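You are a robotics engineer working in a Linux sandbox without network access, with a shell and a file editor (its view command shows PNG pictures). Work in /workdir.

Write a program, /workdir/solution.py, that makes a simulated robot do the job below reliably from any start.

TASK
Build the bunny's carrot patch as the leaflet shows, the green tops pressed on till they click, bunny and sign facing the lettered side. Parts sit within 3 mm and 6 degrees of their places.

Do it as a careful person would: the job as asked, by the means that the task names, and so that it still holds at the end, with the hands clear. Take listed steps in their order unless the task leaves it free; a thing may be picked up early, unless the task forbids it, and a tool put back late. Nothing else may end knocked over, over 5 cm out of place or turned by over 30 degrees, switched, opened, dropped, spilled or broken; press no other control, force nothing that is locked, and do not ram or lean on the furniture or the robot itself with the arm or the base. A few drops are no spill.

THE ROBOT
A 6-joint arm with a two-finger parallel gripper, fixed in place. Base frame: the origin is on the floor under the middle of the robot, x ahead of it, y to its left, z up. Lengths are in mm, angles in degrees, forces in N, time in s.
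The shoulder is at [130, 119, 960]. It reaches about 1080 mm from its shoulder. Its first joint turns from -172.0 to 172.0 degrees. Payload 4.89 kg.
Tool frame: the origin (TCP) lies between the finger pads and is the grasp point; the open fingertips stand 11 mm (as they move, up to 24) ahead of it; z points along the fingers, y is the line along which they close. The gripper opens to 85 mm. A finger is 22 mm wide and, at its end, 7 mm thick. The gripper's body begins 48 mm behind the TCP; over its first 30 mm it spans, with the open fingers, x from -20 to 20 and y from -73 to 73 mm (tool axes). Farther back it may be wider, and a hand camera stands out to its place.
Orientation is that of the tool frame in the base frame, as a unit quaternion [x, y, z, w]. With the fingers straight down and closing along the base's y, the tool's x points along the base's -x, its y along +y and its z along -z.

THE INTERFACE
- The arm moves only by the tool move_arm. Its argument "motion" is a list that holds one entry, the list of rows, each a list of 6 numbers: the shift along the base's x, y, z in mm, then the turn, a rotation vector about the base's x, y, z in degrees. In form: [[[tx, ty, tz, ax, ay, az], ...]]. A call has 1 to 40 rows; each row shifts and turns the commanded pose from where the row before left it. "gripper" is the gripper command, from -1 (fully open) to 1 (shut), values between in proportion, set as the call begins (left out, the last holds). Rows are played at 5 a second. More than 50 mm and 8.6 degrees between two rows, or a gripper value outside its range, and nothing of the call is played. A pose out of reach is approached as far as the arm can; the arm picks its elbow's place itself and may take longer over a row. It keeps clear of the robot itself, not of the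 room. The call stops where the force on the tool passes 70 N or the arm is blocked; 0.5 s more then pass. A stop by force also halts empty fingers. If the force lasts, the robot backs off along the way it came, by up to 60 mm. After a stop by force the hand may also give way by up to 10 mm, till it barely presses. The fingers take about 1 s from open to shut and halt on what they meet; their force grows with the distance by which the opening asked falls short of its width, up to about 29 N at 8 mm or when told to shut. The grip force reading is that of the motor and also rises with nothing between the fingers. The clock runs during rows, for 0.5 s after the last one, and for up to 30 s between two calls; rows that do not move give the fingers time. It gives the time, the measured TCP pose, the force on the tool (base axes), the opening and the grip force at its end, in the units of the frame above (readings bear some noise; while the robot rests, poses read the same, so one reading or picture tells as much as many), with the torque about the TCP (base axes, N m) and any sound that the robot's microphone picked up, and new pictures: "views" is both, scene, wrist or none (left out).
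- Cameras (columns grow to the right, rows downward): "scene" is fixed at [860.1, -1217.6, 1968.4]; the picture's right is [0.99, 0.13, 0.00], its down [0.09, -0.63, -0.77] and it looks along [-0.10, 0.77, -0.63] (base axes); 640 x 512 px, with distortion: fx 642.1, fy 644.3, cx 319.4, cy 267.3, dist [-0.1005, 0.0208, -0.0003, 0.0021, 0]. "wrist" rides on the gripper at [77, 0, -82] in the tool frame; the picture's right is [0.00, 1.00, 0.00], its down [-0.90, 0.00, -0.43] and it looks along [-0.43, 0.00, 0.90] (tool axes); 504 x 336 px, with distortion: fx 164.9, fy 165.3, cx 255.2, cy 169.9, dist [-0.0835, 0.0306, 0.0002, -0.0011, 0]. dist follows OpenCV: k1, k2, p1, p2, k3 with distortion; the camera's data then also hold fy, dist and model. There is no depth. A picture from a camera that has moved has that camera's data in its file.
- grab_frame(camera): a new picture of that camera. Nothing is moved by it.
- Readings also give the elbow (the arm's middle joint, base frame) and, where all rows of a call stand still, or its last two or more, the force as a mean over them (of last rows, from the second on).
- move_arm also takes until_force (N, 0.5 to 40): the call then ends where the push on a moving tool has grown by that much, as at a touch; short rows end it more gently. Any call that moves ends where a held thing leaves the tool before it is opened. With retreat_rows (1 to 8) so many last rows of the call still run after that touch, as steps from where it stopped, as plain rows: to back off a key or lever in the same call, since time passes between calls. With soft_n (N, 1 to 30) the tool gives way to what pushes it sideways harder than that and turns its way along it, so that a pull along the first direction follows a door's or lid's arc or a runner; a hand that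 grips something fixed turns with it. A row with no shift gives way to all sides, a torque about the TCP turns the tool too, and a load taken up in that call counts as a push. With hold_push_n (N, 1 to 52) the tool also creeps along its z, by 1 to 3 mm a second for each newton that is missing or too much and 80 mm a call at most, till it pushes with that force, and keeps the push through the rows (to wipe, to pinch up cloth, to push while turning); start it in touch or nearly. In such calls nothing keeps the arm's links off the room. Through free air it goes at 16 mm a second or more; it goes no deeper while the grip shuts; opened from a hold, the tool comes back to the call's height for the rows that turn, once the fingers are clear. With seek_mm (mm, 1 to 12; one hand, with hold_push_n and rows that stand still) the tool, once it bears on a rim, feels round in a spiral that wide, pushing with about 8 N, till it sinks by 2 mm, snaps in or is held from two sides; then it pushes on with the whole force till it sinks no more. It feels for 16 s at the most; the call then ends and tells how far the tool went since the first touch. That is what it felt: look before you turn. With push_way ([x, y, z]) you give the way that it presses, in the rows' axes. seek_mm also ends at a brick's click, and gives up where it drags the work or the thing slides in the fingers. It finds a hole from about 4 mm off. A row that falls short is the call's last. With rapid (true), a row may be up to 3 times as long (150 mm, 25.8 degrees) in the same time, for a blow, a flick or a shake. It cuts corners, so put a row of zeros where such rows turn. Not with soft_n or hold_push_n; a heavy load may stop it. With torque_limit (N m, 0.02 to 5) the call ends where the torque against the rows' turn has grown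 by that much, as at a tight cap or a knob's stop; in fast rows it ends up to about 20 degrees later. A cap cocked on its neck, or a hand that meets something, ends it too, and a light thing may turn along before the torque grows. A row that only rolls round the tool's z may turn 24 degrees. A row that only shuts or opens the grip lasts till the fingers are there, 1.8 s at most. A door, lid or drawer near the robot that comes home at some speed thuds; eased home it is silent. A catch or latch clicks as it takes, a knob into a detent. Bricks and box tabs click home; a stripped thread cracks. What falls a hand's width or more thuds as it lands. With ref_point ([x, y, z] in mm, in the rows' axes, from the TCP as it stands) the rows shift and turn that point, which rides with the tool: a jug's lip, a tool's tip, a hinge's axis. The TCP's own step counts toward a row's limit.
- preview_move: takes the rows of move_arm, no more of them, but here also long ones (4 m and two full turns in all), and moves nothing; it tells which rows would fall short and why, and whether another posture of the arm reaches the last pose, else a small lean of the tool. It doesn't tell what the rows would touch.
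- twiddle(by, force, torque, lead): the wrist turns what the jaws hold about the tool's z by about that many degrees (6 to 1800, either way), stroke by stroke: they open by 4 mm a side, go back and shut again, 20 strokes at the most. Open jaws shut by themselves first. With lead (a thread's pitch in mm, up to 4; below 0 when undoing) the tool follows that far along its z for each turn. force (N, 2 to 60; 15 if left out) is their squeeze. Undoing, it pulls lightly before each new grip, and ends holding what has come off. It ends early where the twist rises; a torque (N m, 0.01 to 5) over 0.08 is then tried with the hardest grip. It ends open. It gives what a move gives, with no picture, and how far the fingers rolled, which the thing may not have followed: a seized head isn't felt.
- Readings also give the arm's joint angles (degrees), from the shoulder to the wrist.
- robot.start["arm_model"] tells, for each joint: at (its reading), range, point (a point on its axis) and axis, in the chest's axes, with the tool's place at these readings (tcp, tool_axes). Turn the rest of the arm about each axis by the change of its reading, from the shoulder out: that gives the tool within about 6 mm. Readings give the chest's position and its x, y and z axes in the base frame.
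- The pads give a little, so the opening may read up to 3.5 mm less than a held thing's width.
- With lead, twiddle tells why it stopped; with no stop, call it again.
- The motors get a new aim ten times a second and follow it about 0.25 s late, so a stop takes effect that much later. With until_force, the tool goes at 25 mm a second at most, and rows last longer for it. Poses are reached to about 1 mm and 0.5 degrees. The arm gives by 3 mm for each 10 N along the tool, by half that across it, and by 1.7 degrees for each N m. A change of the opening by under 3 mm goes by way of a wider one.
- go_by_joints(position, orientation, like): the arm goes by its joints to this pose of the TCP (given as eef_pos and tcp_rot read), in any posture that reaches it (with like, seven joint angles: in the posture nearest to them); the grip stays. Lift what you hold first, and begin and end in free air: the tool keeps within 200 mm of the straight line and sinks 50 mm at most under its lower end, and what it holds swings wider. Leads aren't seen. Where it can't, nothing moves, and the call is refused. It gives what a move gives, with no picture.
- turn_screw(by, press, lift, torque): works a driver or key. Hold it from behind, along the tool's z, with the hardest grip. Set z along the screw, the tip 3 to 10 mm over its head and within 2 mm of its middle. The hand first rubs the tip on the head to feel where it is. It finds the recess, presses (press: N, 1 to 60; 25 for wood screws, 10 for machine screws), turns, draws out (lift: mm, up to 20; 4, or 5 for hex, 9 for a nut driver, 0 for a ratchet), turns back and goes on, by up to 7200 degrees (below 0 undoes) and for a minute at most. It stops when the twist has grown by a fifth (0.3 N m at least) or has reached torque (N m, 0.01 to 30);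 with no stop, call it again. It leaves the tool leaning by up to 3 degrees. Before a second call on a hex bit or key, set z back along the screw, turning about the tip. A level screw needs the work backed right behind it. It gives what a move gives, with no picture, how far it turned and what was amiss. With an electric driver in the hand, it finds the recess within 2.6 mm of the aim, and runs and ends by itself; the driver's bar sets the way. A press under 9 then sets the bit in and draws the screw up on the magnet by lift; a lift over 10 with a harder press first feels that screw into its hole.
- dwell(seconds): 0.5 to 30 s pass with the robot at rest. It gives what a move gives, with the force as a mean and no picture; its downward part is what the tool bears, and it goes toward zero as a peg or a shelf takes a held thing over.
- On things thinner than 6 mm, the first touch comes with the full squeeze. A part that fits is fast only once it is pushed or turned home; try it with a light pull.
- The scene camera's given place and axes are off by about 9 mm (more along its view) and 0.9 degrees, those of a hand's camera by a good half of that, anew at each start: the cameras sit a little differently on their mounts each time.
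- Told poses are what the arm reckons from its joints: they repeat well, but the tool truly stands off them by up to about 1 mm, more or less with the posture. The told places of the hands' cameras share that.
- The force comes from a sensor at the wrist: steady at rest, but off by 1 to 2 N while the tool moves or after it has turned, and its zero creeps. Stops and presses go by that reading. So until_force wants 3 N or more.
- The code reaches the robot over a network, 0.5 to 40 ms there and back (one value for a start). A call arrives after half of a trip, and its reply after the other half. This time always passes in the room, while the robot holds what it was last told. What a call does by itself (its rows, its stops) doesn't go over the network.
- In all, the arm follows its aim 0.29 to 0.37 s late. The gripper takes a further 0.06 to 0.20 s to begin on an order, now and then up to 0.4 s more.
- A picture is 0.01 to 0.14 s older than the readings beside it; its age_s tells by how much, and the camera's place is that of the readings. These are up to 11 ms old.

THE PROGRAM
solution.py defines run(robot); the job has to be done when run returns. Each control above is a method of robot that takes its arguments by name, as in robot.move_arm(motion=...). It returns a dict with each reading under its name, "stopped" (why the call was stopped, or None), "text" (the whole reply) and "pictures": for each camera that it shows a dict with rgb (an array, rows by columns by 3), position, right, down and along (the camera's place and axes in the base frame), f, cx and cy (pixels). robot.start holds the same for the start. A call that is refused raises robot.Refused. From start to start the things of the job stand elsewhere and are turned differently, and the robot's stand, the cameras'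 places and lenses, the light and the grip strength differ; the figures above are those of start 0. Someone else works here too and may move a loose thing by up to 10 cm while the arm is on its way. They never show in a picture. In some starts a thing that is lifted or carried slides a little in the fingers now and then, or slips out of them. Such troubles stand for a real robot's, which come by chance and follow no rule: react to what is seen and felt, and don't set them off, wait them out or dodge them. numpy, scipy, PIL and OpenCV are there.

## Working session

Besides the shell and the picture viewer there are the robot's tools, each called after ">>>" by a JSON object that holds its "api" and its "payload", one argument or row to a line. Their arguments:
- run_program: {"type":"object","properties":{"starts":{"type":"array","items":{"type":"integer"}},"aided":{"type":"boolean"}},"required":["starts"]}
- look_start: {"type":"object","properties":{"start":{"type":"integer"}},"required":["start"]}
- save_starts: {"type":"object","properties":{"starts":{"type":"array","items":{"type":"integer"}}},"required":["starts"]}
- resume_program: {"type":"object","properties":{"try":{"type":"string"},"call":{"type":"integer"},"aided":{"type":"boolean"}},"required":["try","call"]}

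Start 0 reads:
clock: 0.0
eef_pos: [579.9, -149.3, 1029.9]
tcp_rot: [0.0, 1.0, 0.0, 0.0]
wrist_force: [0.0, 0.0, 0.0]
wrist_torque: [0.0, 0.0, 0.0]
width: 85.1
grip_force: 0.0
joint angles: [-30.4, 6.5, 0.0, 99.9, 106.3, 90.0, -30.4]
elbow: [105.0, -18.1, 1382.0]
chest position: [-0.1, -0.1, 959.9]
chest axes: [[1.0, 0.0002, 0.0], [-0.0002, 1.0, 0.0], [0.0, 0.0, 1.0]]
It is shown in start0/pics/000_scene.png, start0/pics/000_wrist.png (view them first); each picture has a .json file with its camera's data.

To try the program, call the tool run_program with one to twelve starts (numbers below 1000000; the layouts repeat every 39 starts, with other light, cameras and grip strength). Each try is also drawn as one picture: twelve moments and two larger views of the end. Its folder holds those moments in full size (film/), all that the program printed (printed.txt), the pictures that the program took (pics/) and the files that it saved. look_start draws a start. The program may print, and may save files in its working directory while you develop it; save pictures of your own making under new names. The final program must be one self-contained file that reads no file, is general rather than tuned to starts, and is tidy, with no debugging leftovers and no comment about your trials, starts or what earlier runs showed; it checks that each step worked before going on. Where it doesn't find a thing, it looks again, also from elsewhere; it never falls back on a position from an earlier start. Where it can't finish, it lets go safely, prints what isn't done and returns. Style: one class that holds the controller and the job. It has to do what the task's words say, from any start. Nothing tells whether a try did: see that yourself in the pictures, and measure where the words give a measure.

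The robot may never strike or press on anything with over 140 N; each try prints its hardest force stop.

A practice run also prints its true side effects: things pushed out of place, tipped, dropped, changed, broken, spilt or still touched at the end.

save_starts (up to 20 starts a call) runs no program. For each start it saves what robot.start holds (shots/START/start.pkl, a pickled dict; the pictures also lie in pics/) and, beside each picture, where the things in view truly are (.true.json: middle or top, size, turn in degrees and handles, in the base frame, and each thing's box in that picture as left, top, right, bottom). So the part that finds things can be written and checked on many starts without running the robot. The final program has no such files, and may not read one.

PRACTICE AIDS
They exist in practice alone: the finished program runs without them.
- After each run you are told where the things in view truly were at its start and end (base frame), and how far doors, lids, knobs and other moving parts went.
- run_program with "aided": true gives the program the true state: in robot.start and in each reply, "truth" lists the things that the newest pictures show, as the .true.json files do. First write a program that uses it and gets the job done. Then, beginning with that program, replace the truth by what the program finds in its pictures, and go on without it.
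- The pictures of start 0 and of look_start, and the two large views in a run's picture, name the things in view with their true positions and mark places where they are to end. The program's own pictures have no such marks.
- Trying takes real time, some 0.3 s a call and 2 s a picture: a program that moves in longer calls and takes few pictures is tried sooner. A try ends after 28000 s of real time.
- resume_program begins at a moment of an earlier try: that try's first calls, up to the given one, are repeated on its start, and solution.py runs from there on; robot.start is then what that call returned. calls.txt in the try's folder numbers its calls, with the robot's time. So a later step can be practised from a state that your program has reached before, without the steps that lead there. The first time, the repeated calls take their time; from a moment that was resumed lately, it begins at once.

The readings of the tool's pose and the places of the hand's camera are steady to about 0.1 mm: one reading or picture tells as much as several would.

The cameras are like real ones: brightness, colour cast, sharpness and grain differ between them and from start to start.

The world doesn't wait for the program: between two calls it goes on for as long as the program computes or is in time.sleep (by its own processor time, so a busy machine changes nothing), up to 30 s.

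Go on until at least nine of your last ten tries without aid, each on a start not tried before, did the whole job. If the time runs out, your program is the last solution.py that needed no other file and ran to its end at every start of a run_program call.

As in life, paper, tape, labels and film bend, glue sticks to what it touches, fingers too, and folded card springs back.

```bash
cd /workdir; ls -laR . | head -50; cat start0/pics/*.json; nproc; free -g; python3 -c "import numpy, scipy, cv2, PIL; print(numpy.__version__, scipy.__version__, cv2.__version__, PIL.__version__)"
```

```text
.:
total 16
drwxr-xr-x  4 agent agent 4096 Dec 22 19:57 .
drwxr-xr-x 22 root  root  4096 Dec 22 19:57 ..
drwxr-xr-x  2 agent agent 4096 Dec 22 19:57 pics
drwxr-xr-x  3 agent agent 4096 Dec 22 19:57 start0

./pics:
total 8
drwxr-xr-x 2 agent agent 4096 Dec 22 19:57 .
drwxr-xr-x 4 agent agent 4096 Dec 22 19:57 ..

./start0:
total 12
drwxr-xr-x 3 agent agent 4096 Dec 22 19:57 .
drwxr-xr-x 4 agent agent 4096 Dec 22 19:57 ..
drwxr-xr-x 2 agent agent 4096 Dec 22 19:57 pics

./start0/pics:
total 676
drwxr-xr-x 2 agent agent   4096 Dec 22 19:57 .
drwxr-xr-x 3 agent agent   4096 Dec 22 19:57 ..
-rw-r--r-- 1 agent agent    274 Jan  1  1970 000_scene.json
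-rw-r--r-- 1 agent agent 429886 Jan  1  1970 000_scene.png
-rw-r--r-- 1 agent agent    271 Jan  1  1970 000_wrist.json
-rw-r--r-- 1 agent agent 244181 Jan  1  1970 000_wrist.png
{"position": [860.1, -1217.6, 1968.4], "right": [0.9909, 0.1346, 0.0], "down": [0.0852, -0.6274, -0.774], "along": [-0.1042, 0.767, -0.6332], "f": 642.1, "cx": 319.4, "cy": 267.3, "fy": 644.3, "dist": [-0.1005, 0.0208, -0.0003, 0.0021, 0], "model": "radial", "age_s": 0.095}{"position": [503.6, -149.3, 1111.2], "right": [0.0012, 1.0, -0.0001], "down": [0.903, -0.001, 0.4296], "along": [0.4296, -0.0007, -0.903], "f": 164.9, "cx": 255.2, "cy": 169.9, "fy": 165.3, "dist": [-0.0835, 0.0306, 0.0002, -0.0011, 0], "model": "radial", "age_s": 0.03}2
               total        used        free      shared  buff/cache   available
Mem:               3           0           3           0           0           3
Swap:              0           0           0
2.3.5 1.16.1 4.12.0 12.3.0
```

View /workdir/start0/pics/000_scene.png

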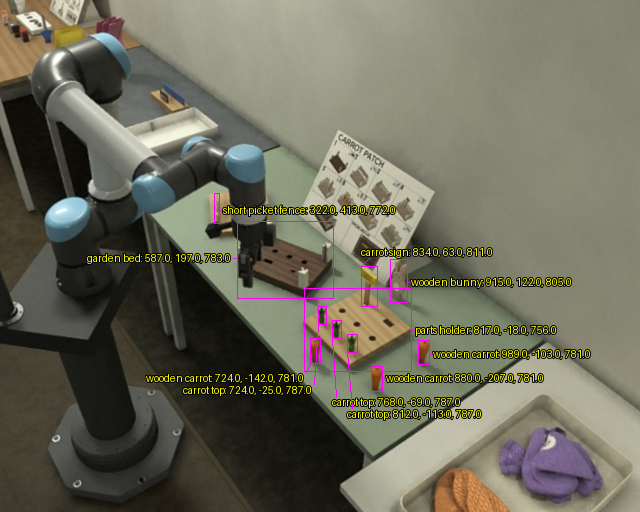

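View /workdir/start0/pics/000_wrist.png

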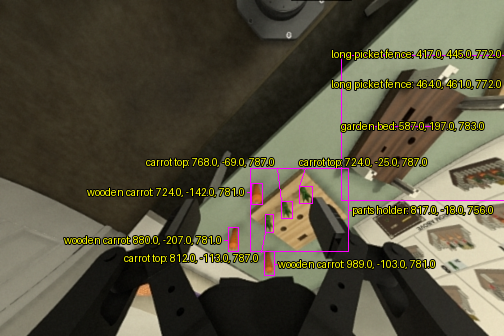

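>>> {"api": "save_starts", "payload": {
  "starts": [0,1,2,3,4,5,6,7,8,9,10,11,12,13,14,15,16,17,18,19]
}}

```text
shots/0: start.pkl, pics/000_scene.true.json, pics/000_wrist.true.json
shots/1: start.pkl, pics/000_scene.true.json, pics/000_wrist.true.json
shots/2: start.pkl, pics/000_scene.true.json, pics/000_wrist.true.json
shots/3: start.pkl, pics/000_scene.true.json, pics/000_wrist.true.json
shots/4: start.pkl, pics/000_scene.true.json, pics/000_wrist.true.json
shots/5: start.pkl, pics/000_scene.true.json, pics/000_wrist.true.json
shots/6: start.pkl, pics/000_scene.true.json, pics/000_wrist.true.json
shots/7: start.pkl, pics/000_scene.true.json, pics/000_wrist.true.json
shots/8: start.pkl, pics/000_scene.true.json, pics/000_wrist.true.json
shots/9: start.pkl, pics/000_scene.true.json, pics/000_wrist.true.json
shots/10: start.pkl, pics/000_scene.true.json, pics/000_wrist.true.json
shots/11: start.pkl, pics/000_scene.true.json, pics/000_wrist.true.json
shots/12: start.pkl, pics/000_scene.true.json, pics/000_wrist.true.json
shots/13: start.pkl, pics/000_scene.true.json, pics/000_wrist.true.json
shots/14: start.pkl, pics/000_scene.true.json, pics/000_wrist.true.json
shots/15: start.pkl, pics/000_scene.true.json, pics/000_wrist.true.json
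shots/16: start.pkl, pics/000_scene.true.json, pics/000_wrist.true.json
shots/17: start.pkl, pics/000_scene.true.json, pics/000_wrist.true.json
shots/18: start.pkl, pics/000_scene.true.json, pics/000_wrist.true.json
shots/19: start.pkl, pics/000_scene.true.json, pics/000_wrist.true.json
```

>>> {"api": "look_start", "payload": {
  "start": 1
}}

```text
clock: 0.0
eef_pos: [241.8, -361.5, 1018.4]
tcp_rot: [0.0, 1.0, 0.0, 0.0]
wrist_force: [0.0, 0.0, 0.0]
wrist_torque: [0.0, 0.0, 0.0]
width: 85.3
grip_force: 0.1
joint angles: [-82.6, -12.7, 0.0, 119.6, 107.0, 90.0, -82.6]
elbow: [54.9, 93.2, 1374.9]
chest position: [0.1, 0.1, 960.1]
chest axes: [[1.0, 0.0, 0.0], [0.0, 1.0, 0.0], [0.0, 0.0, 1.0]]
pictures: runs/002_start1/pics/000_scene.png, runs/002_start1/pics/000_wrist.png
```

```bash
cd /workdir; cat shots/0/pics/000_scene.true.json; echo; cat shots/0/pics/000_wrist.true.json; echo; ls -R shots/0 runs; python3 -c "
import pickle
d=pickle.load(open('shots/0/start.pkl','rb'))
for k,v in d.items():
    if k=='pictures':
        for c,p in v.items():
            print(c,{a:(b if a!='rgb' else b.shape) for a,b in p.items()})
    else: print(k,v)
"
```

```text
{"time_s": 0.0, "things": [{"name": "garden bed", "centre": [587.0, 197.0, 783.0], "size": [226.0, 158.0, 86.0], "yaw": 159.0, "tilt": 0, "foot_top_z": [740.0, 826.0], "box": [237, 221, 333, 298]}, {"name": "short picket fence", "centre": [322.0, 413.0, 772.0], "size": [122.0, 6.0, 52.0], "yaw": -71.0, "tilt": 0, "foot_top_z": [746.0, 798.0], "box": [214, 193, 219, 223]}, {"name": "long picket fence", "centre": [417.0, 445.0, 772.0], "size": [190.0, 6.0, 52.0], "yaw": -71.0, "tilt": 0, "foot_top_z": [746.0, 798.0]}, {"name": "long picket fence", "centre": [464.0, 461.0, 772.0], "size": [190.0, 6.0, 52.0], "yaw": -71.0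, "tilt": 0, "foot_top_z": [746.0, 798.0]}, {"name": "wooden carrot", "centre": [724.0, -142.0, 781.0], "size": [27.0, 27.0, 82.0], "yaw": 25.0, "tilt": 0, "foot_top_z": [740.0, 822.0], "box": [310, 338, 320, 363]}, {"name": "wooden carrot", "centre": [880.0, -207.0, 781.0], "size": [27.0, 27.0, 82.0], "yaw": 69.0, "tilt": 0, "foot_top_z": [740.0, 822.0], "box": [371, 366, 382, 391]}, {"name": "wooden carrot", "centre": [989.0, -103.0, 781.0], "size": [27.0, 27.0, 82.0], "yaw": 119.0, "tilt": 0, "foot_top_z": [740.0, 822.0], "box": [418, 340, 429, 364]}, {"name": "wooden bunny", "centre": [915.0, 122.0, 805.0], "size": [46.0, 14.0, 131.0], "yaw": -40.0, "tilt": 0, "foot_top_z": [740.0, 871.0], "box": [390, 259, 407, 302]}, {"name": "carrot sign", "centre": [834.0, 63.0, 811.0], "size": [58.0, 8.0, 130.0], "yaw": -45.0, "tilt": 0, "foot_top_z": [746.0, 876.0], "box": [361, 266, 377, 306]}, {"name": "carrot top", "centre": [724.0, -25.0, 787.0], "size": [22.0, 23.0, 47.0], "yaw": -45.0, "tilt": 0, "foot_top_z": [764.0, 811.0], "box": [318, 306, 326, 324]}, {"name": "carrot top", "centre": [768.0, -69.0, 787.0], "size": [22.0, 23.0, 47.0], "yaw": -45.0, "tilt": 0, "foot_top_z": [764.0, 811.0], "box": [332, 320, 341, 338]}, {"name": "carrot top", "centre": [812.0, -113.0, 787.0], "size": [22.0, 23.0, 47.0], "yaw": -45.0, "tilt": 0, "foot_top_z": [764.0, 811.0], "box": [347, 334, 357, 352]}, {"name": "parts holder", "centre": [817.0, -18.0, 756.0], "size": [190.0, 210.0, 33.0], "yaw": -45.0, "tilt": 0, "foot_top_z": [740.0, 773.0], "box": [304, 288, 411, 371]}]}
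{"time_s": 0.0, "things": [{"name": "garden bed", "centre": [587.0, 197.0, 783.0], "size": [226.0, 158.0, 86.0], "yaw": 159.0, "tilt": 0, "foot_top_z": [740.0, 826.0], "box": [341, 55, 532, 200]}, {"name": "short picket fence", "centre": [322.0, 413.0, 772.0], "size": [122.0, 6.0, 52.0], "yaw": -71.0, "tilt": 0, "foot_top_z": [746.0, 798.0]}, {"name": "long picket fence", "centre": [417.0, 445.0, 772.0], "size": [190.0, 6.0, 52.0], "yaw": -71.0, "tilt": 0, "foot_top_z": [746.0, 798.0], "box": [525, 50, 540, 59]}, {"name": "long picket fence", "centre": [464.0, 461.0, 772.0], "size": [190.0, 6.0, 52.0], "yaw": -71.0, "tilt": 0, "foot_top_z": [746.0, 798.0], "box": [508, 79, 535, 90]}, {"name": "wooden carrot", "centre": [724.0, -142.0, 781.0], "size": [27.0, 27.0, 82.0], "yaw": 25.0, "tilt": 0, "foot_top_z": [740.0, 822.0], "box": [251, 183, 262, 204]}, {"name": "wooden carrot", "centre": [880.0, -207.0, 781.0], "size": [27.0, 27.0, 82.0], "yaw": 69.0, "tilt": 0, "foot_top_z": [740.0, 822.0], "box": [228, 227, 238, 251]}, {"name": "wooden carrot", "centre": [989.0, -103.0, 781.0], "size": [27.0, 27.0, 82.0], "yaw": 119.0, "tilt": 0, "foot_top_z": [740.0, 822.0], "box": [264, 251, 274, 275]}, {"name": "wooden bunny", "centre": [915.0, 122.0, 805.0], "size": [46.0, 14.0, 131.0], "yaw": -40.0, "tilt": 0, "foot_top_z": [740.0, 871.0]}, {"name": "carrot sign", "centre": [834.0, 63.0, 811.0], "size": [58.0, 8.0, 130.0], "yaw": -45.0, "tilt": 0, "foot_top_z": [746.0, 876.0]}, {"name": "carrot top", "centre": [724.0, -25.0, 787.0], "size": [22.0, 23.0, 47.0], "yaw": -45.0, "tilt": 0, "foot_top_z": [764.0, 811.0], "box": [299, 186, 312, 203]}, {"name": "carrot top", "centre": [768.0, -69.0, 787.0], "size": [22.0, 23.0, 47.0], "yaw": -45.0, "tilt": 0, "foot_top_z": [764.0, 811.0],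 "box": [281, 201, 292, 218]}, {"name": "carrot top", "centre": [812.0, -113.0, 787.0], "size": [22.0, 23.0, 47.0], "yaw": -45.0, "tilt": 0, "foot_top_z": [764.0, 811.0], "box": [265, 214, 273, 232]}, {"name": "parts holder", "centre": [817.0, -18.0, 756.0], "size": [190.0, 210.0, 33.0], "yaw": -45.0, "tilt": 0, "foot_top_z": [740.0, 773.0], "box": [250, 168, 348, 251]}]}
runs:
002_start1

runs/002_start1:
pics

runs/002_start1/pics:
000_scene.json
000_scene.png
000_wrist.json
000_wrist.png

shots/0:
pics
start.pkl

shots/0/pics:
000_scene.json
000_scene.png
000_scene.true.json
000_wrist.json
000_wrist.png
000_wrist.true.json
stopped None
text clock: 0.0
eef_pos: [579.9, -149.3, 1029.9]
tcp_rot: [0.0, 1.0, 0.0, 0.0]
wrist_force: [0.0, 0.0, 0.0]
wrist_torque: [0.0, 0.0, 0.0]
width: 85.1
grip_force: 0.0
joint angles: [-30.4, 6.5, 0.0, 99.9, 106.3, 90.0, -30.4]
elbow: [105.0, -18.1, 1382.0]
chest position: [-0.1, -0.1, 959.9]
chest axes: [[1.0, 0.0002, 0.0], [-0.0002, 1.0, 0.0], [0.0, 0.0, 1.0]]
clock 0.0
eef_pos [579.9, -149.3, 1029.9]
tcp_rot [0.0, 1.0, 0.0, 0.0]
wrist_force [0.0, 0.0, 0.0]
wrist_torque [0.0, 0.0, 0.0]
width 85.1
grip_force 0.0
joint angles [-30.4, 6.5, 0.0, 99.9, 106.3, 90.0, -30.4]
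elbow [105.0, -18.1, 1382.0]
chest position [-0.1, -0.1, 959.9]
chest axes [[1.0, 0.0002, 0.0], [-0.0002, 1.0, 0.0], [0.0, 0.0, 1.0]]
scene {'position': array([  860.1, -1217.6,  1968.4]), 'right': array([0.9909, 0.1346, 0.    ]), 'down': array([ 0.0852, -0.6274, -0.774 ]), 'along': array([-0.1042,  0.767 , -0.6332]), 'f': 642.1, 'cx': 319.4, 'cy': 267.3, 'fy': 644.3, 'dist': array([-0.1005,  0.0208, -0.0003,  0.0021,  0.    ]), 'model': 'radial', 'age_s': 0.095, 'rgb': (512, 640, 3)}
wrist {'position': array([ 503.6, -149.3, 1111.2]), 'right': array([ 1.2e-03,  1.0e+00, -1.0e-04]), 'down': array([ 0.903 , -0.001 ,  0.4296]), 'along': array([ 4.296e-01, -7.000e-04, -9.030e-01]), 'f': 164.9, 'cx': 255.2, 'cy': 169.9, 'fy': 165.3, 'dist': array([-0.0835,  0.0306,  0.0002, -0.0011,  0.    ]), 'model': 'radial', 'age_s': 0.03, 'rgb': (336, 504, 3)}
arm_model {'at': [-30.37, 6.47, 0.0, 99.89, 106.35, 90.01, -30.36], 'range': [[-170.0, 170.0], [-95.0, 112.0], [0.0, 0.0], [2.0, 164.0], [-66.0, 273.0], [-170.0, 170.0], [-175.0, 175.0]], 'point': [[60.0, 0.0, 0.0], [129.8, 119.1, 0.0], [129.8, 119.1, 0.0], [104.9, -18.2, 422.3], [429.4, -208.3, 311.9], [493.6, -98.7, 311.9], [579.9, -149.3, 211.9]], 'axis': [[0.0, 0.0, 1.0], [0.5055, 0.8628, 0.0], [0.0, 0.0, 0.0], [0.5055, 0.8628, 0.0], [-0.5055, -0.8628, 0.0], [-0.8628, 0.5055, 0.0001], [-0.0002, -0.0001, -1.0]], 'slides': [False, False, False, False, False, False, False], 'tcp': [579.8, -149.3, 69.9], 'tool_axes': [[-1.0, 0.0002, 0.0002], [0.0002, 1.0, -0.0001], [-0.0002, -0.0001, -1.0]]}
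```

View /workdir/runs/002_start1/pics/000_scene.png

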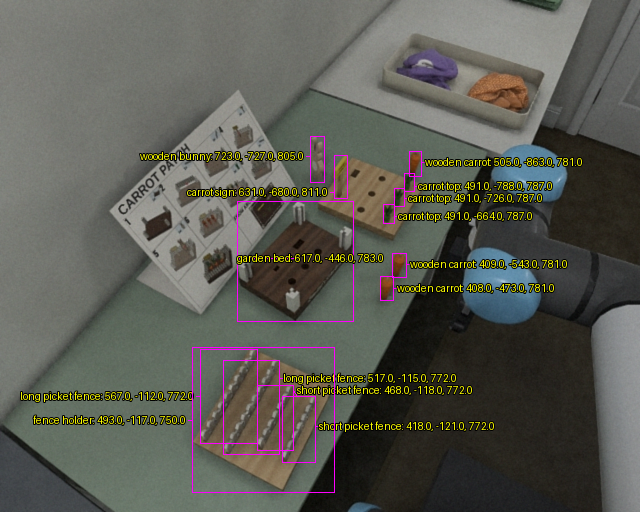

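>>> {"api": "save_starts", "payload": {
  "starts": [20,21,22,23,24,25,26,27,28,29,30,31,32,33,34,35,36,37,38]
}}

```text
shots/20: start.pkl, pics/000_scene.true.json, pics/000_wrist.true.json
shots/21: start.pkl, pics/000_scene.true.json, pics/000_wrist.true.json
shots/22: start.pkl, pics/000_scene.true.json, pics/000_wrist.true.json
shots/23: start.pkl, pics/000_scene.true.json, pics/000_wrist.true.json
shots/24: start.pkl, pics/000_scene.true.json, pics/000_wrist.true.json
shots/25: start.pkl, pics/000_scene.true.json, pics/000_wrist.true.json
shots/26: start.pkl, pics/000_scene.true.json, pics/000_wrist.true.json
shots/27: start.pkl, pics/000_scene.true.json, pics/000_wrist.true.json
shots/28: start.pkl, pics/000_scene.true.json, pics/000_wrist.true.json
shots/29: start.pkl, pics/000_scene.true.json, pics/000_wrist.true.json
shots/30: start.pkl, pics/000_scene.true.json, pics/000_wrist.true.json
shots/31: start.pkl, pics/000_scene.true.json, pics/000_wrist.true.json
shots/32: start.pkl, pics/000_scene.true.json, pics/000_wrist.true.json
shots/33: start.pkl, pics/000_scene.true.json, pics/000_wrist.true.json
shots/34: start.pkl, pics/000_scene.true.json, pics/000_wrist.true.json
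shots/35: start.pkl, pics/000_scene.true.json, pics/000_wrist.true.json
shots/36: start.pkl, pics/000_scene.true.json, pics/000_wrist.true.json
shots/37: start.pkl, pics/000_scene.true.json, pics/000_wrist.true.json
shots/38: start.pkl, pics/000_scene.true.json, pics/000_wrist.true.json
```

```bash
cd /workdir; mkdir -p tmp; cat > tmp/mont.py <<'E'
import cv2, numpy as np, sys
for k,(a,b) in enumerate([(0,12),(12,24),(24,36)]):
    ims=[]
    for s in range(a,b):
        im=cv2.imread(f'shots/{s}/pics/000_scene.png'); cv2.putText(im,str(s),(5,25),0,0.9,(0,255,255),2); ims.append(im)
    cv2.imwrite(f'tmp/m{k}.png',np.vstack([np.hstack(ims[i:i+3]) for i in range(0,12,3)]))
E
python3 tmp/mont.py
python3 - <<'E'
import json,pickle
for s in range(39):
    t=json.load(open(f'/workdir/shots/{s}/pics/000_scene.true.json'))['things']
    t2=json.load(open(f'/workdir/shots/{s}/pics/000_wrist.true.json'))['things']
    d=pickle.load(open(f'/workdir/shots/{s}/start.pkl','rb'))
    print('==',s,d['eef_pos'],d['tcp_rot'],d['pictures']['scene']['position'],d['pictures']['scene']['f'],d['pictures']['wrist']['f'], d['chest position'])
    seen=set()
    out=[]
    for x in t+t2:
        k=(x['name'],tuple(x['centre']))
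        if k in seen: continue
        seen.add(k)
        out.append((x['name'],x['centre'],x['size'],x['yaw']))
    if s<6:
        for o in sorted(out): print('   ',o)
    else:
        print('   ',[(o[0],o[1],o[3]) for o in sorted(out) if o[0] in('garden bed','fence holder','parts holder')], len(out))
E
```

```text
== 0 [579.9, -149.3, 1029.9] [0.0, 1.0, 0.0, 0.0] [  860.1 -1217.6  1968.4] 642.1 164.9 [-0.1, -0.1, 959.9]
    ('carrot sign', [834.0, 63.0, 811.0], [58.0, 8.0, 130.0], -45.0)
    ('carrot top', [724.0, -25.0, 787.0], [22.0, 23.0, 47.0], -45.0)
    ('carrot top', [768.0, -69.0, 787.0], [22.0, 23.0, 47.0], -45.0)
    ('carrot top', [812.0, -113.0, 787.0], [22.0, 23.0, 47.0], -45.0)
    ('garden bed', [587.0, 197.0, 783.0], [226.0, 158.0, 86.0], 159.0)
    ('long picket fence', [417.0, 445.0, 772.0], [190.0, 6.0, 52.0], -71.0)
    ('long picket fence', [464.0, 461.0, 772.0], [190.0, 6.0, 52.0], -71.0)
    ('parts holder', [817.0, -18.0, 756.0], [190.0, 210.0, 33.0], -45.0)
    ('short picket fence', [322.0, 413.0, 772.0], [122.0, 6.0, 52.0], -71.0)
    ('wooden bunny', [915.0, 122.0, 805.0], [46.0, 14.0, 131.0], -40.0)
    ('wooden carrot', [724.0, -142.0, 781.0], [27.0, 27.0, 82.0], 25.0)
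    ('wooden carrot', [880.0, -207.0, 781.0], [27.0, 27.0, 82.0], 69.0)
    ('wooden carrot', [989.0, -103.0, 781.0], [27.0, 27.0, 82.0], 119.0)
== 1 [241.8, -361.5, 1018.4] [0.0, 1.0, 0.0, 0.0] [ 257.2   76.1 1658.3] 482.9 164.9 [0.1, 0.1, 960.1]
    ('carrot sign', [631.0, -680.0, 811.0], [58.0, 8.0, 130.0], -90.0)
    ('carrot top', [491.0, -788.0, 787.0], [22.0, 23.0, 47.0], -90.0)
    ('carrot top', [491.0, -726.0, 787.0], [22.0, 23.0, 47.0], -90.0)
    ('carrot top', [491.0, -664.0, 787.0], [22.0, 23.0, 47.0], -90.0)
    ('fence holder', [493.0, -117.0, 750.0], [215.0, 190.0, 20.0], -86.0)
    ('garden bed', [617.0, -446.0, 783.0], [226.0, 158.0, 86.0], -96.0)
    ('long picket fence', [517.0, -115.0, 772.0], [190.0, 6.0, 52.0], -86.0)
    ('long picket fence', [567.0, -112.0, 772.0], [190.0, 6.0, 52.0], -86.0)
    ('short picket fence', [418.0, -121.0, 772.0], [122.0, 6.0, 52.0], -86.0)
    ('short picket fence', [468.0, -118.0, 772.0], [122.0, 6.0, 52.0], -86.0)
    ('wooden bunny', [723.0, -727.0, 805.0], [46.0, 14.0, 131.0], 155.0)
    ('wooden carrot', [408.0, -473.0, 781.0], [27.0, 27.0, 82.0], -45.0)
    ('wooden carrot', [409.0, -543.0, 781.0], [27.0, 27.0, 82.0], -98.0)
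    ('wooden carrot', [505.0, -863.0, 781.0], [27.0, 27.0, 82.0], 39.0)
== 2 [495.6, -338.2, 1062.3] [0.0, 1.0, 0.0, 0.0] [ 216.5 -985.1 1541.5] 535.4 164.9 [0.2, 0.1, 960.0]
    ('carrot sign', [581.0, -580.0, 811.0], [58.0, 8.0, 130.0], -90.0)
    ('carrot top', [441.0, -688.0, 787.0], [22.0, 23.0, 47.0], -90.0)
    ('carrot top', [441.0, -626.0, 787.0], [22.0, 23.0, 47.0], -90.0)
    ('carrot top', [441.0, -564.0, 787.0], [22.0, 23.0, 47.0], -90.0)
    ('fence holder', [473.0, -101.0, 750.0], [215.0, 190.0, 20.0], -110.0)
    ('garden bed', [495.0, -385.0, 783.0], [226.0, 158.0, 86.0], -76.0)
    ('leaflet', [783.0, -371.0, 873.0], [420.0, 193.0, 265.0], -91.0)
    ('long picket fence', [497.0, -110.0, 772.0], [190.0, 6.0, 52.0], -110.0)
    ('long picket fence', [544.0, -127.0, 772.0], [190.0, 6.0, 52.0], -110.0)
    ('parts holder', [511.0, -625.0, 756.0], [190.0, 210.0, 33.0], -90.0)
    ('short picket fence', [403.0, -75.0, 772.0], [122.0, 6.0, 52.0], -110.0)
    ('short picket fence', [450.0, -93.0, 772.0], [122.0, 6.0, 52.0], -110.0)
    ('wooden bunny', [641.0, -475.0, 805.0], [46.0, 14.0, 131.0], 63.0)
    ('wooden carrot', [348.0, -513.0, 781.0], [27.0, 27.0, 82.0], -61.0)
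    ('wooden carrot', [557.0, -802.0, 781.0], [27.0, 27.0, 82.0], 79.0)
    ('wooden carrot', [759.0, -655.0, 781.0], [27.0, 27.0, 82.0], 151.0)
== 3 [469.2, -162.6, 996.7] [0.001, 1.0, 0.0, 0.0] [   45.9 -1230.5  1642. ] 642.1 164.9 [0.1, -0.1, 960.1]
    ('carrot sign', [596.0, -652.0, 811.0], [58.0, 8.0, 130.0], -92.0)
    ('carrot top', [453.0, -755.0, 787.0], [22.0, 23.0, 47.0], -92.0)
    ('carrot top', [455.0, -693.0, 787.0], [22.0, 23.0, 47.0], -92.0)
    ('carrot top', [457.0, -631.0, 787.0], [22.0, 23.0, 47.0], -92.0)
    ('fence holder', [514.0, -179.0, 750.0], [215.0, 190.0, 20.0], -96.0)
    ('garden bed', [536.0, -456.0, 783.0], [226.0, 158.0, 86.0], -91.0)
    ('long picket fence', [539.0, -182.0, 772.0], [190.0, 6.0, 52.0], -96.0)
    ('long picket fence', [589.0, -187.0, 772.0], [190.0, 6.0, 52.0], -96.0)
    ('short picket fence', [440.0, -172.0, 772.0], [122.0, 6.0, 52.0], -96.0)
    ('short picket fence', [490.0, -177.0, 772.0], [122.0, 6.0, 52.0], -96.0)
    ('wooden bunny', [663.0, -515.0, 805.0], [46.0, 14.0, 131.0], 29.0)
    ('wooden carrot', [398.0, -501.0, 781.0], [27.0, 27.0, 82.0], 159.0)
    ('wooden carrot', [407.0, -443.0, 781.0], [27.0, 27.0, 82.0], -52.0)
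    ('wooden carrot', [689.0, -644.0, 781.0], [27.0, 27.0, 82.0], -75.0)
== 4 [214.9, -595.1, 1025.3] [0.0, 1.0, 0.0, -0.001] [  204.3 -1021.1  1480.7] 507.2 164.9 [-0.1, -0.1, 960.0]
    ('carrot sign', [631.0, -580.0, 811.0], [58.0, 8.0, 130.0], -90.0)
    ('carrot top', [491.0, -688.0, 787.0], [22.0, 23.0, 47.0], -90.0)
    ('carrot top', [491.0, -626.0, 787.0], [22.0, 23.0, 47.0], -90.0)
    ('carrot top', [491.0, -564.0, 787.0], [22.0, 23.0, 47.0], -90.0)
    ('garden bed', [536.0, -298.0, 783.0], [226.0, 158.0, 86.0], -24.0)
    ('long picket fence', [553.0, -41.0, 772.0], [190.0, 6.0, 52.0], -99.0)
    ('long picket fence', [603.0, -49.0, 772.0], [190.0, 6.0, 52.0], -99.0)
    ('parts holder', [561.0, -625.0, 756.0], [190.0, 210.0, 33.0], -90.0)
    ('short picket fence', [454.0, -26.0, 772.0], [122.0, 6.0, 52.0], -99.0)
    ('short picket fence', [504.0, -33.0, 772.0], [122.0, 6.0, 52.0], -99.0)
    ('wooden bunny', [417.0, -443.0, 805.0], [46.0, 14.0, 131.0], 179.0)
    ('wooden carrot', [457.0, -780.0, 781.0], [27.0, 27.0, 82.0], 147.0)
    ('wooden carrot', [567.0, -748.0, 781.0], [27.0, 27.0, 82.0], -33.0)
    ('wooden carrot', [774.0, -589.0, 781.0], [27.0, 27.0, 82.0], -56.0)
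== 5 [480.5, -361.9, 1097.0] [0.0, 1.0, 0.0, 0.0] [ -32.6 -946.8 1454.1] 536.9 164.9 [0.1, 0.1, 960.0]
    ('carrot sign', [499.0, -564.0, 811.0], [58.0, 8.0, 130.0], -85.0)
    ('carrot top', [358.0, -561.0, 787.0], [22.0, 23.0, 47.0], -85.0)
    ('carrot top', [363.0, -622.0, 787.0], [22.0, 23.0, 47.0], -85.0)
    ('carrot top', [369.0, -684.0, 787.0], [22.0, 23.0, 47.0], -85.0)
    ('garden bed', [487.0, -377.0, 783.0], [226.0, 158.0, 86.0], -2.0)
    ('leaflet', [731.0, -281.0, 873.0], [420.0, 193.0, 265.0], -89.0)
    ('long picket fence', [428.0, -39.0, 772.0], [190.0, 6.0, 52.0], -75.0)
    ('long picket fence', [476.0, -27.0, 772.0], [190.0, 6.0, 52.0], -75.0)
    ('parts holder', [433.0, -615.0, 756.0], [190.0, 210.0, 33.0], -85.0)
    ('short picket fence', [331.0, -64.0, 772.0], [122.0, 6.0, 52.0], -75.0)
    ('short picket fence', [380.0, -52.0, 772.0], [122.0, 6.0, 52.0], -75.0)
    ('wooden bunny', [692.0, -677.0, 805.0], [46.0, 14.0, 131.0], 104.0)
    ('wooden carrot', [312.0, -393.0, 781.0], [27.0, 27.0, 82.0], -105.0)
    ('wooden carrot', [316.0, -595.0, 781.0], [27.0, 27.0, 82.0], -160.0)
    ('wooden carrot', [715.0, -588.0, 781.0], [27.0, 27.0, 82.0], -148.0)
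== 6 [192.1, -525.5, 1092.9] [-0.001, 1.0, -0.002, -0.001] [  32.   699.3 1607.8] 642.1 164.9 [0.0, -0.0, 960.0]
    [('garden bed', [616.0, -219.0, 783.0], -179.0)] 13
== 7 [261.7, -493.4, 1052.4] [0.0, 1.0, 0.0, 0.0] [ 254.3  326.8 1434.6] 538.7 164.9 [0.1, -0.0, 959.9]
    [('garden bed', [625.0, -310.0, 783.0], -12.0)] 13
== 8 [519.7, -284.6, 1015.2] [0.0, 1.0, 0.0, 0.0] [    3.7 -1080.3  1841.8] 642.1 164.9 [-0.0, 0.1, 960.1]
    [('fence holder', [577.0, -33.0, 750.0], -113.0), ('garden bed', [647.0, -322.0, 783.0], -107.0), ('parts holder', [631.0, -632.0, 756.0], -88.0)] 16
== 9 [550.6, -336.0, 1066.4] [0.0, 1.0, 0.0, 0.0] [ 207.7 -961.7 1649.5] 475.3 164.9 [0.1, 0.0, 959.8]
    [('fence holder', [486.0, -103.0, 750.0], -67.0), ('garden bed', [447.0, -388.0, 783.0], 141.0)] 15
== 10 [272.2, -354.7, 1008.5] [0.0, 1.0, 0.0, 0.0] [ 212.  -759.6 1615.6] 582.3 164.9 [0.2, 0.0, 960.1]
    [('garden bed', [537.0, -419.0, 783.0], -90.0)] 13
== 11 [359.3, -426.2, 1077.4] [0.0, 1.0, 0.0, 0.0] [  146.8 -1019.2  1519.2] 585.6 164.9 [-0.1, 0.2, 959.8]
    [('garden bed', [509.0, -395.0, 783.0], -93.0), ('parts holder', [448.0, -651.0, 756.0], -93.0)] 15
== 12 [625.0, -2.1, 1001.9] [0.0, 1.0, 0.0, 0.0] [    4.9 -1202.2  2284.1] 642.1 164.9 [-0.2, -0.0, 960.1]
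    [('fence holder', [517.0, -46.0, 750.0], -92.0), ('garden bed', [537.0, -316.0, 783.0], 84.0)] 15
== 13 [417.0, -487.3, 1021.2] [0.0, 1.0, 0.0, 0.0] [-134.4 -947.1 1219. ] 537.8 164.9 [-0.1, 0.1, 960.0]
    [('garden bed', [514.0, -266.0, 783.0], -109.0), ('parts holder', [538.0, -587.0, 756.0], -93.0)] 15
== 14 [331.6, -357.0, 1042.8] [0.0, 1.0, 0.0, 0.0] [   22.6 -1050.2  1542.8] 540.5 164.9 [0.2, 0.0, 960.1]
    [('fence holder', [508.0, -121.0, 750.0], -60.0), ('garden bed', [506.0, -441.0, 783.0], -67.0)] 14
== 15 [403.6, -374.1, 1013.8] [0.0, 1.0, 0.0, 0.0] [  -56.9 -1271.9  1597.6] 642.1 164.9 [0.1, -0.1, 960.2]
    [('garden bed', [443.0, -242.0, 783.0], 162.0), ('parts holder', [526.0, -553.0, 756.0], -79.0)] 15
== 16 [394.9, -492.0, 1045.1] [0.0, 1.0, 0.0, 0.0] [ -59.  -855.7 1371.8] 596.6 164.9 [-0.1, 0.1, 960.0]
    [('garden bed', [551.0, -332.0, 783.0], -93.0), ('parts holder', [519.0, -605.0, 756.0], -104.0)] 14
== 17 [574.4, -237.6, 994.7] [0.0, 1.0, 0.0, 0.0] [  31.  -853.9 1667.1] 516.4 164.9 [0.0, -0.2, 959.9]
    [('fence holder', [503.0, -141.0, 750.0], -84.0), ('garden bed', [406.0, -412.0, 783.0], 98.0)] 15
== 18 [503.8, -364.2, 1079.2] [0.0, 1.0, 0.0, 0.0] [  255.6 -1023.   1452. ] 526.2 164.9 [-0.0, -0.1, 960.1]
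    [('garden bed', [505.0, -306.0, 783.0], -87.0), ('parts holder', [475.0, -570.0, 756.0], -91.0)] 15
== 19 [455.3, -325.7, 998.1] [0.0, 1.0, 0.0, 0.0] [ 146.3 -821.2 1658.8] 543.4 164.9 [0.1, -0.0, 959.8]
    [('fence holder', [401.0, -59.0, 750.0], -81.0), ('garden bed', [511.0, -340.0, 783.0], 75.0), ('parts holder', [410.0, -610.0, 756.0], -86.0)] 16
== 20 [529.4, 80.9, 1060.0] [0.001, 1.0, 0.0, 0.0] [ 175.  -850.8 1638.4] 510.7 164.9 [-0.0, 0.1, 960.0]
    [('fence holder', [615.0, -3.0, 750.0], -86.0), ('garden bed', [553.0, -272.0, 783.0], -120.0)] 14
== 21 [208.7, -393.4, 1055.1] [-0.001, 1.0, 0.0, 0.0] [ 290.5 -745.3 1675.1] 547.1 164.9 [0.0, 0.2, 959.9]
    [('garden bed', [594.0, -285.0, 783.0], 92.0)] 13
== 22 [414.0, -378.4, 1015.5] [0.0, 1.0, -0.001, 0.0] [ 122.5 -860.5 1649.2] 540.7 164.9 [-0.2, -0.2, 960.3]
    [('fence holder', [457.0, -83.0, 750.0], -80.0), ('garden bed', [452.0, -392.0, 783.0], -144.0), ('parts holder', [555.0, -660.0, 756.0], -94.0)] 16
== 23 [382.9, -323.8, 1018.3] [0.0, 1.0, 0.0, 0.0] [   67.1 -1037.4  1950.8] 642.1 164.9 [-0.0, -0.2, 959.8]
    [('fence holder', [598.0, -161.0, 750.0], -74.0), ('garden bed', [561.0, -409.0, 783.0], -169.0)] 14
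== 24 [504.8, -260.1, 1080.7] [0.001, 1.0, 0.0, 0.0] [   29.9 -1157.   1475.8] 571.0 164.9 [-0.0, -0.0, 960.0]
    [('fence holder', [501.0, -113.0, 750.0], -73.0), ('garden bed', [414.0, -395.0, 783.0], -90.0)] 15
== 25 [346.8, -509.9, 1016.3] [0.0, 1.0, 0.0, 0.0] [   13.9 -1495.3  1535.6] 642.1 164.9 [-0.0, 0.1, 960.0]
    [('garden bed', [495.0, -455.0, 783.0], -106.0), ('parts holder', [479.0, -704.0, 756.0], -91.0)] 15
== 26 [85.8, -512.7, 1071.3] [0.0, 1.0, 0.0, 0.0] [  -58.3 -1181.1  1836.3] 642.1 164.9 [0.0, 0.2, 960.0]
    [('garden bed', [473.0, -337.0, 783.0], 49.0)] 13
== 27 [274.0, -506.8, 1040.9] [0.0, 1.0, 0.0, 0.0] [ -71.2  637.8 1591.2] 642.1 164.9 [0.1, -0.0, 960.0]
    [('garden bed', [638.0, -270.0, 783.0], -100.0)] 13
== 28 [339.3, -543.0, 1061.0] [0.0, 1.0, 0.0, 0.0] [ 202.2  357.4 1505.7] 532.2 164.9 [-0.1, 0.1, 959.9]
    [('garden bed', [423.0, -336.0, 783.0], 164.0), ('parts holder', [461.0, -625.0, 756.0], -90.0)] 14
== 29 [506.4, -121.7, 1073.6] [0.0, 1.0, 0.0, 0.0] [  32.4 -976.3 1507.6] 564.1 164.9 [0.0, -0.0, 960.0]
    [('fence holder', [550.0, 28.0, 750.0], -95.0), ('garden bed', [551.0, -251.0, 783.0], -98.0)] 15
== 30 [378.6, 215.5, 1042.1] [0.0, 1.0, 0.0, 0.001] [ 300.5 -626.5 1488.4] 561.7 164.9 [-0.2, -0.1, 960.1]
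    [('fence holder', [627.0, 276.0, 750.0], -56.0), ('garden bed', [635.0, -33.0, 783.0], -152.0)] 14
== 31 [313.0, -323.2, 1041.9] [0.0, 1.0, 0.0, 0.0] [  264.4 -1037.5  1472.1] 575.3 164.9 [-0.1, 0.0, 959.9]
    [('garden bed', [560.0, -219.0, 783.0], -176.0)] 13
== 32 [470.2, -289.1, 1068.7] [0.001, 1.0, 0.0, 0.0] [  -34.9 -1243.9  1696.9] 642.1 164.9 [-0.1, -0.0, 960.1]
    [('fence holder', [450.0, -14.0, 750.0], -82.0), ('garden bed', [452.0, -340.0, 783.0], -86.0)] 15
== 33 [508.9, -129.4, 1090.9] [0.0, 1.0, -0.001, 0.001] [ 234.5 -780.7 1611.7] 541.8 164.9 [-0.0, -0.2, 960.2]
    [('fence holder', [568.0, -13.0, 750.0], -118.0), ('garden bed', [524.0, -359.0, 783.0], 130.0)] 14
== 34 [539.3, -178.2, 1014.9] [0.0, 1.0, 0.0, 0.0] [ 324.1  409.6 1368.6] 578.5 164.9 [0.2, 0.1, 959.9]
    [('fence holder', [544.0, -45.0, 750.0], -98.0), ('garden bed', [548.0, -321.0, 783.0], -101.0)] 15
== 35 [161.0, -425.2, 1061.4] [0.0, 1.0, 0.0, 0.0] [ 179.5  425.7 1398.7] 501.1 164.9 [-0.1, -0.2, 960.0]
    [('garden bed', [611.0, -283.0, 783.0], -84.0)] 13
== 36 [320.8, -442.0, 1099.1] [0.0, 1.0, 0.0, 0.0] [   73.6 -1274.   1670. ] 642.1 164.9 [-0.2, 0.0, 960.0]
    [('garden bed', [584.0, -420.0, 783.0], 93.0)] 13
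== 37 [586.0, -175.2, 1047.5] [0.0, 1.0, 0.0, 0.0] [ -199.3 -1325.2  1690.2] 642.1 164.9 [-0.1, 0.1, 960.0]
    [('fence holder', [459.0, -134.0, 750.0], -79.0), ('garden bed', [441.0, -457.0, 783.0], -9.0)] 15
== 38 [338.6, -496.2, 1081.6] [0.0, 1.0, 0.0, 0.0] [  299.9 -1109.9  1595.5] 526.1 164.9 [0.1, 0.1, 959.9]
    [('garden bed', [500.0, -389.0, 783.0], 3.0)] 13
```

View /workdir/tmp/m0.png

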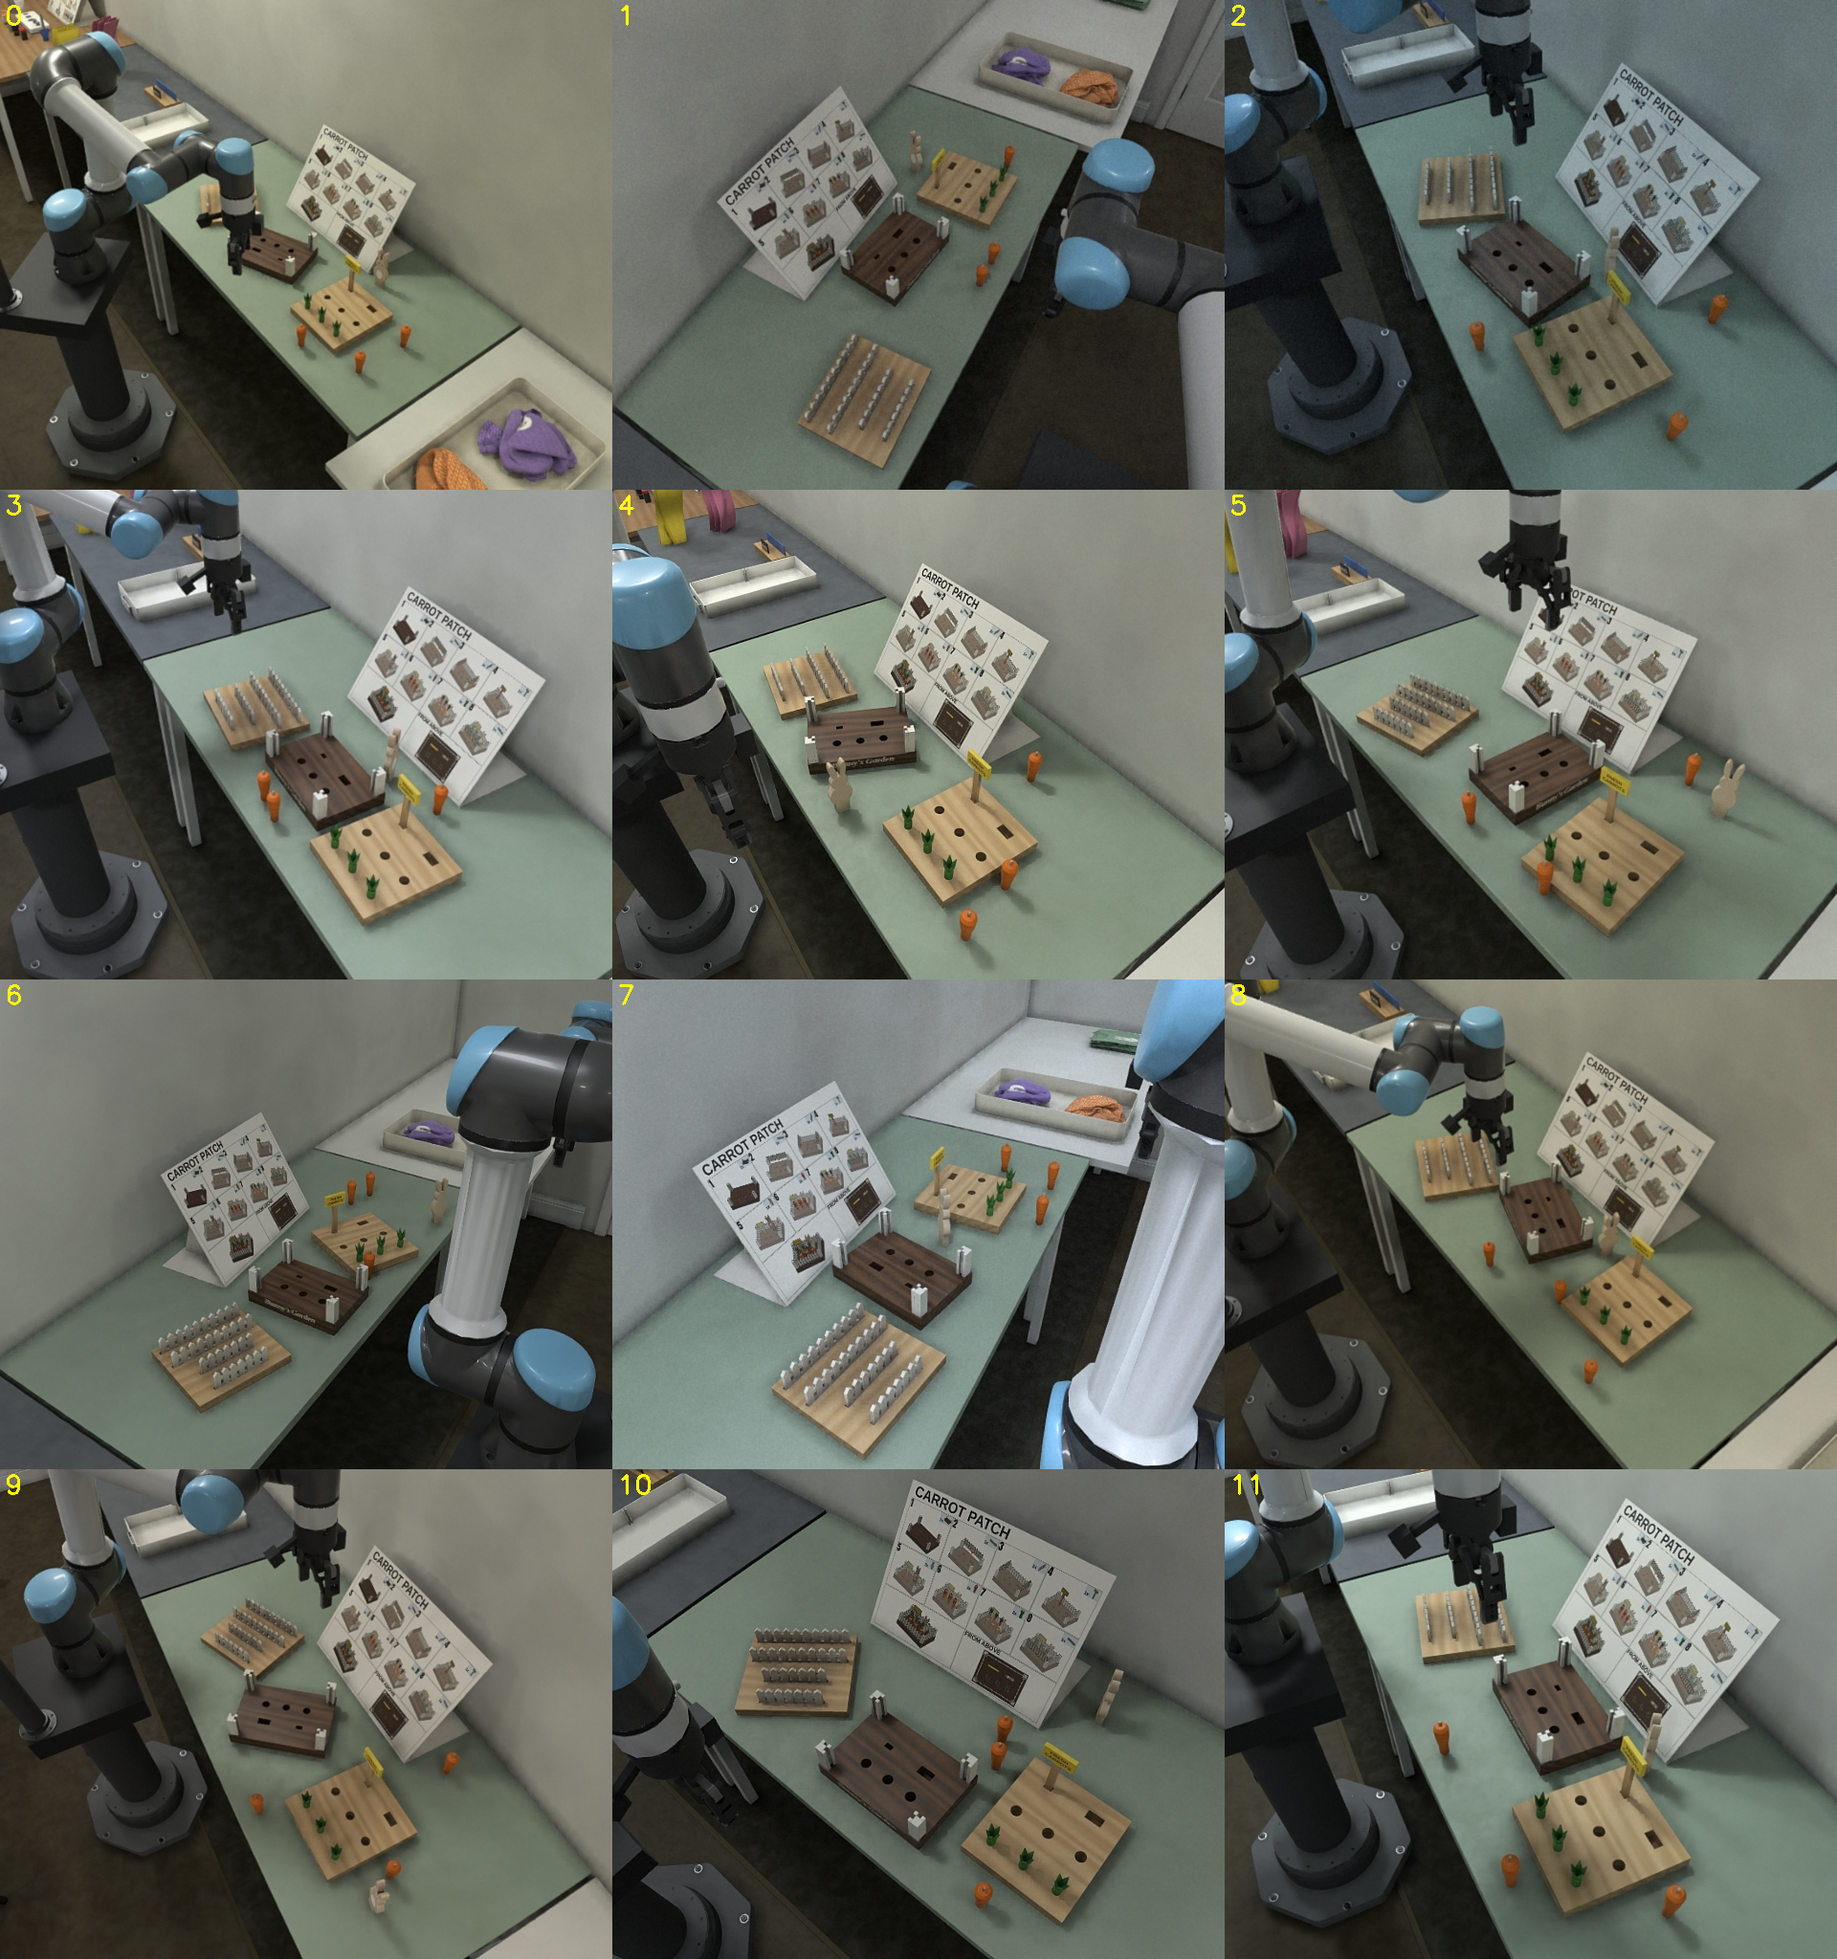

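```bash
cd /workdir; cat > tmp/base.py <<'E'
import numpy as np, pickle, cv2
from scipy.spatial.transform import Rotation as Rot
class B:
    def __init__(s, robot):
        s.r=robot; s.last=robot.start
        s.p=np.array(robot.start['eef_pos'],float); s.R=Rot.from_quat(robot.start['tcp_rot'])
        s.shots=[]
    def go(s,p,R=None,views=None,step=45,**kw):
        R=s.R if R is None else R
        d=np.array(p,float)-s.p; rv=(R*s.R.inv()).as_rotvec(degrees=True)
        n=int(max(1,np.ceil(np.linalg.norm(d)/step),np.ceil(np.linalg.norm(rv)/8)))
        rows=[[*map(float,d/n),*map(float,rv/n)]]*n
        while rows:
            k=dict(kw)
            if views and len(rows)<=38: k['views']=views
            s.last=s.r.move_arm(motion=[rows[:38]+[[0]*6]*2],**k); rows=rows[38:]
        s.p=np.array(p,float); s.R=R
        print('go',np.round(p,1),s.last['eef_pos'],s.last['stopped'],s.last['wrist_force'],s.last['width'])
        if views: s.keep(s.last)
        return s.last
    def keep(s,o):
        s.shots.append({k:v for k,v in o.items()})
        pickle.dump(s.shots,open('shots.pkl','wb'))
def down(yaw,pitch=0):
    return Rot.from_euler('z',yaw,degrees=True)*Rot.from_euler('y',-pitch,degrees=True)*Rot.from_quat([0,1,0,0])
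E
cat tmp/base.py > solution.py; cat >> solution.py <<'E'
def run(robot):
    b=B(robot)
    # start 2: leaflet (783,-371,873)
    b.go([520,-371,1080],down(0,55),views='both')
    for z,x in ((1000,720),(930,675),(870,635)):
        for y in (-230,-325,-420,-515) if z!=930 else (-515,-420,-325,-230):
            if z==870: z2=925; R=down(0,35); x2=640
            else: z2=z; R=down(0,55); x2=x
            if z==930: z2=950
            b.go([x2,y,z2],R,views='wrist')
    b.go([560,-400,1000],down(0))
    for p,yaw in (([495,-385,930],0),([495,-385,870],0),([495,-385,870],90),([495,-385,870],-76),([473,-101,900],0),([473,-101,840],-20),([473,-101,840],70),([480,-400,950],0),([511,-625,920],0),([441,-626,850],0),([348,-513,860],0)):
        b.go([p[0],p[1],max(p[2],930)],down(yaw))
        b.go(p,down(yaw),views='wrist')
        b.go([p[0],p[1],max(p[2],930)],down(yaw))
E
```

```text
(no output)
```

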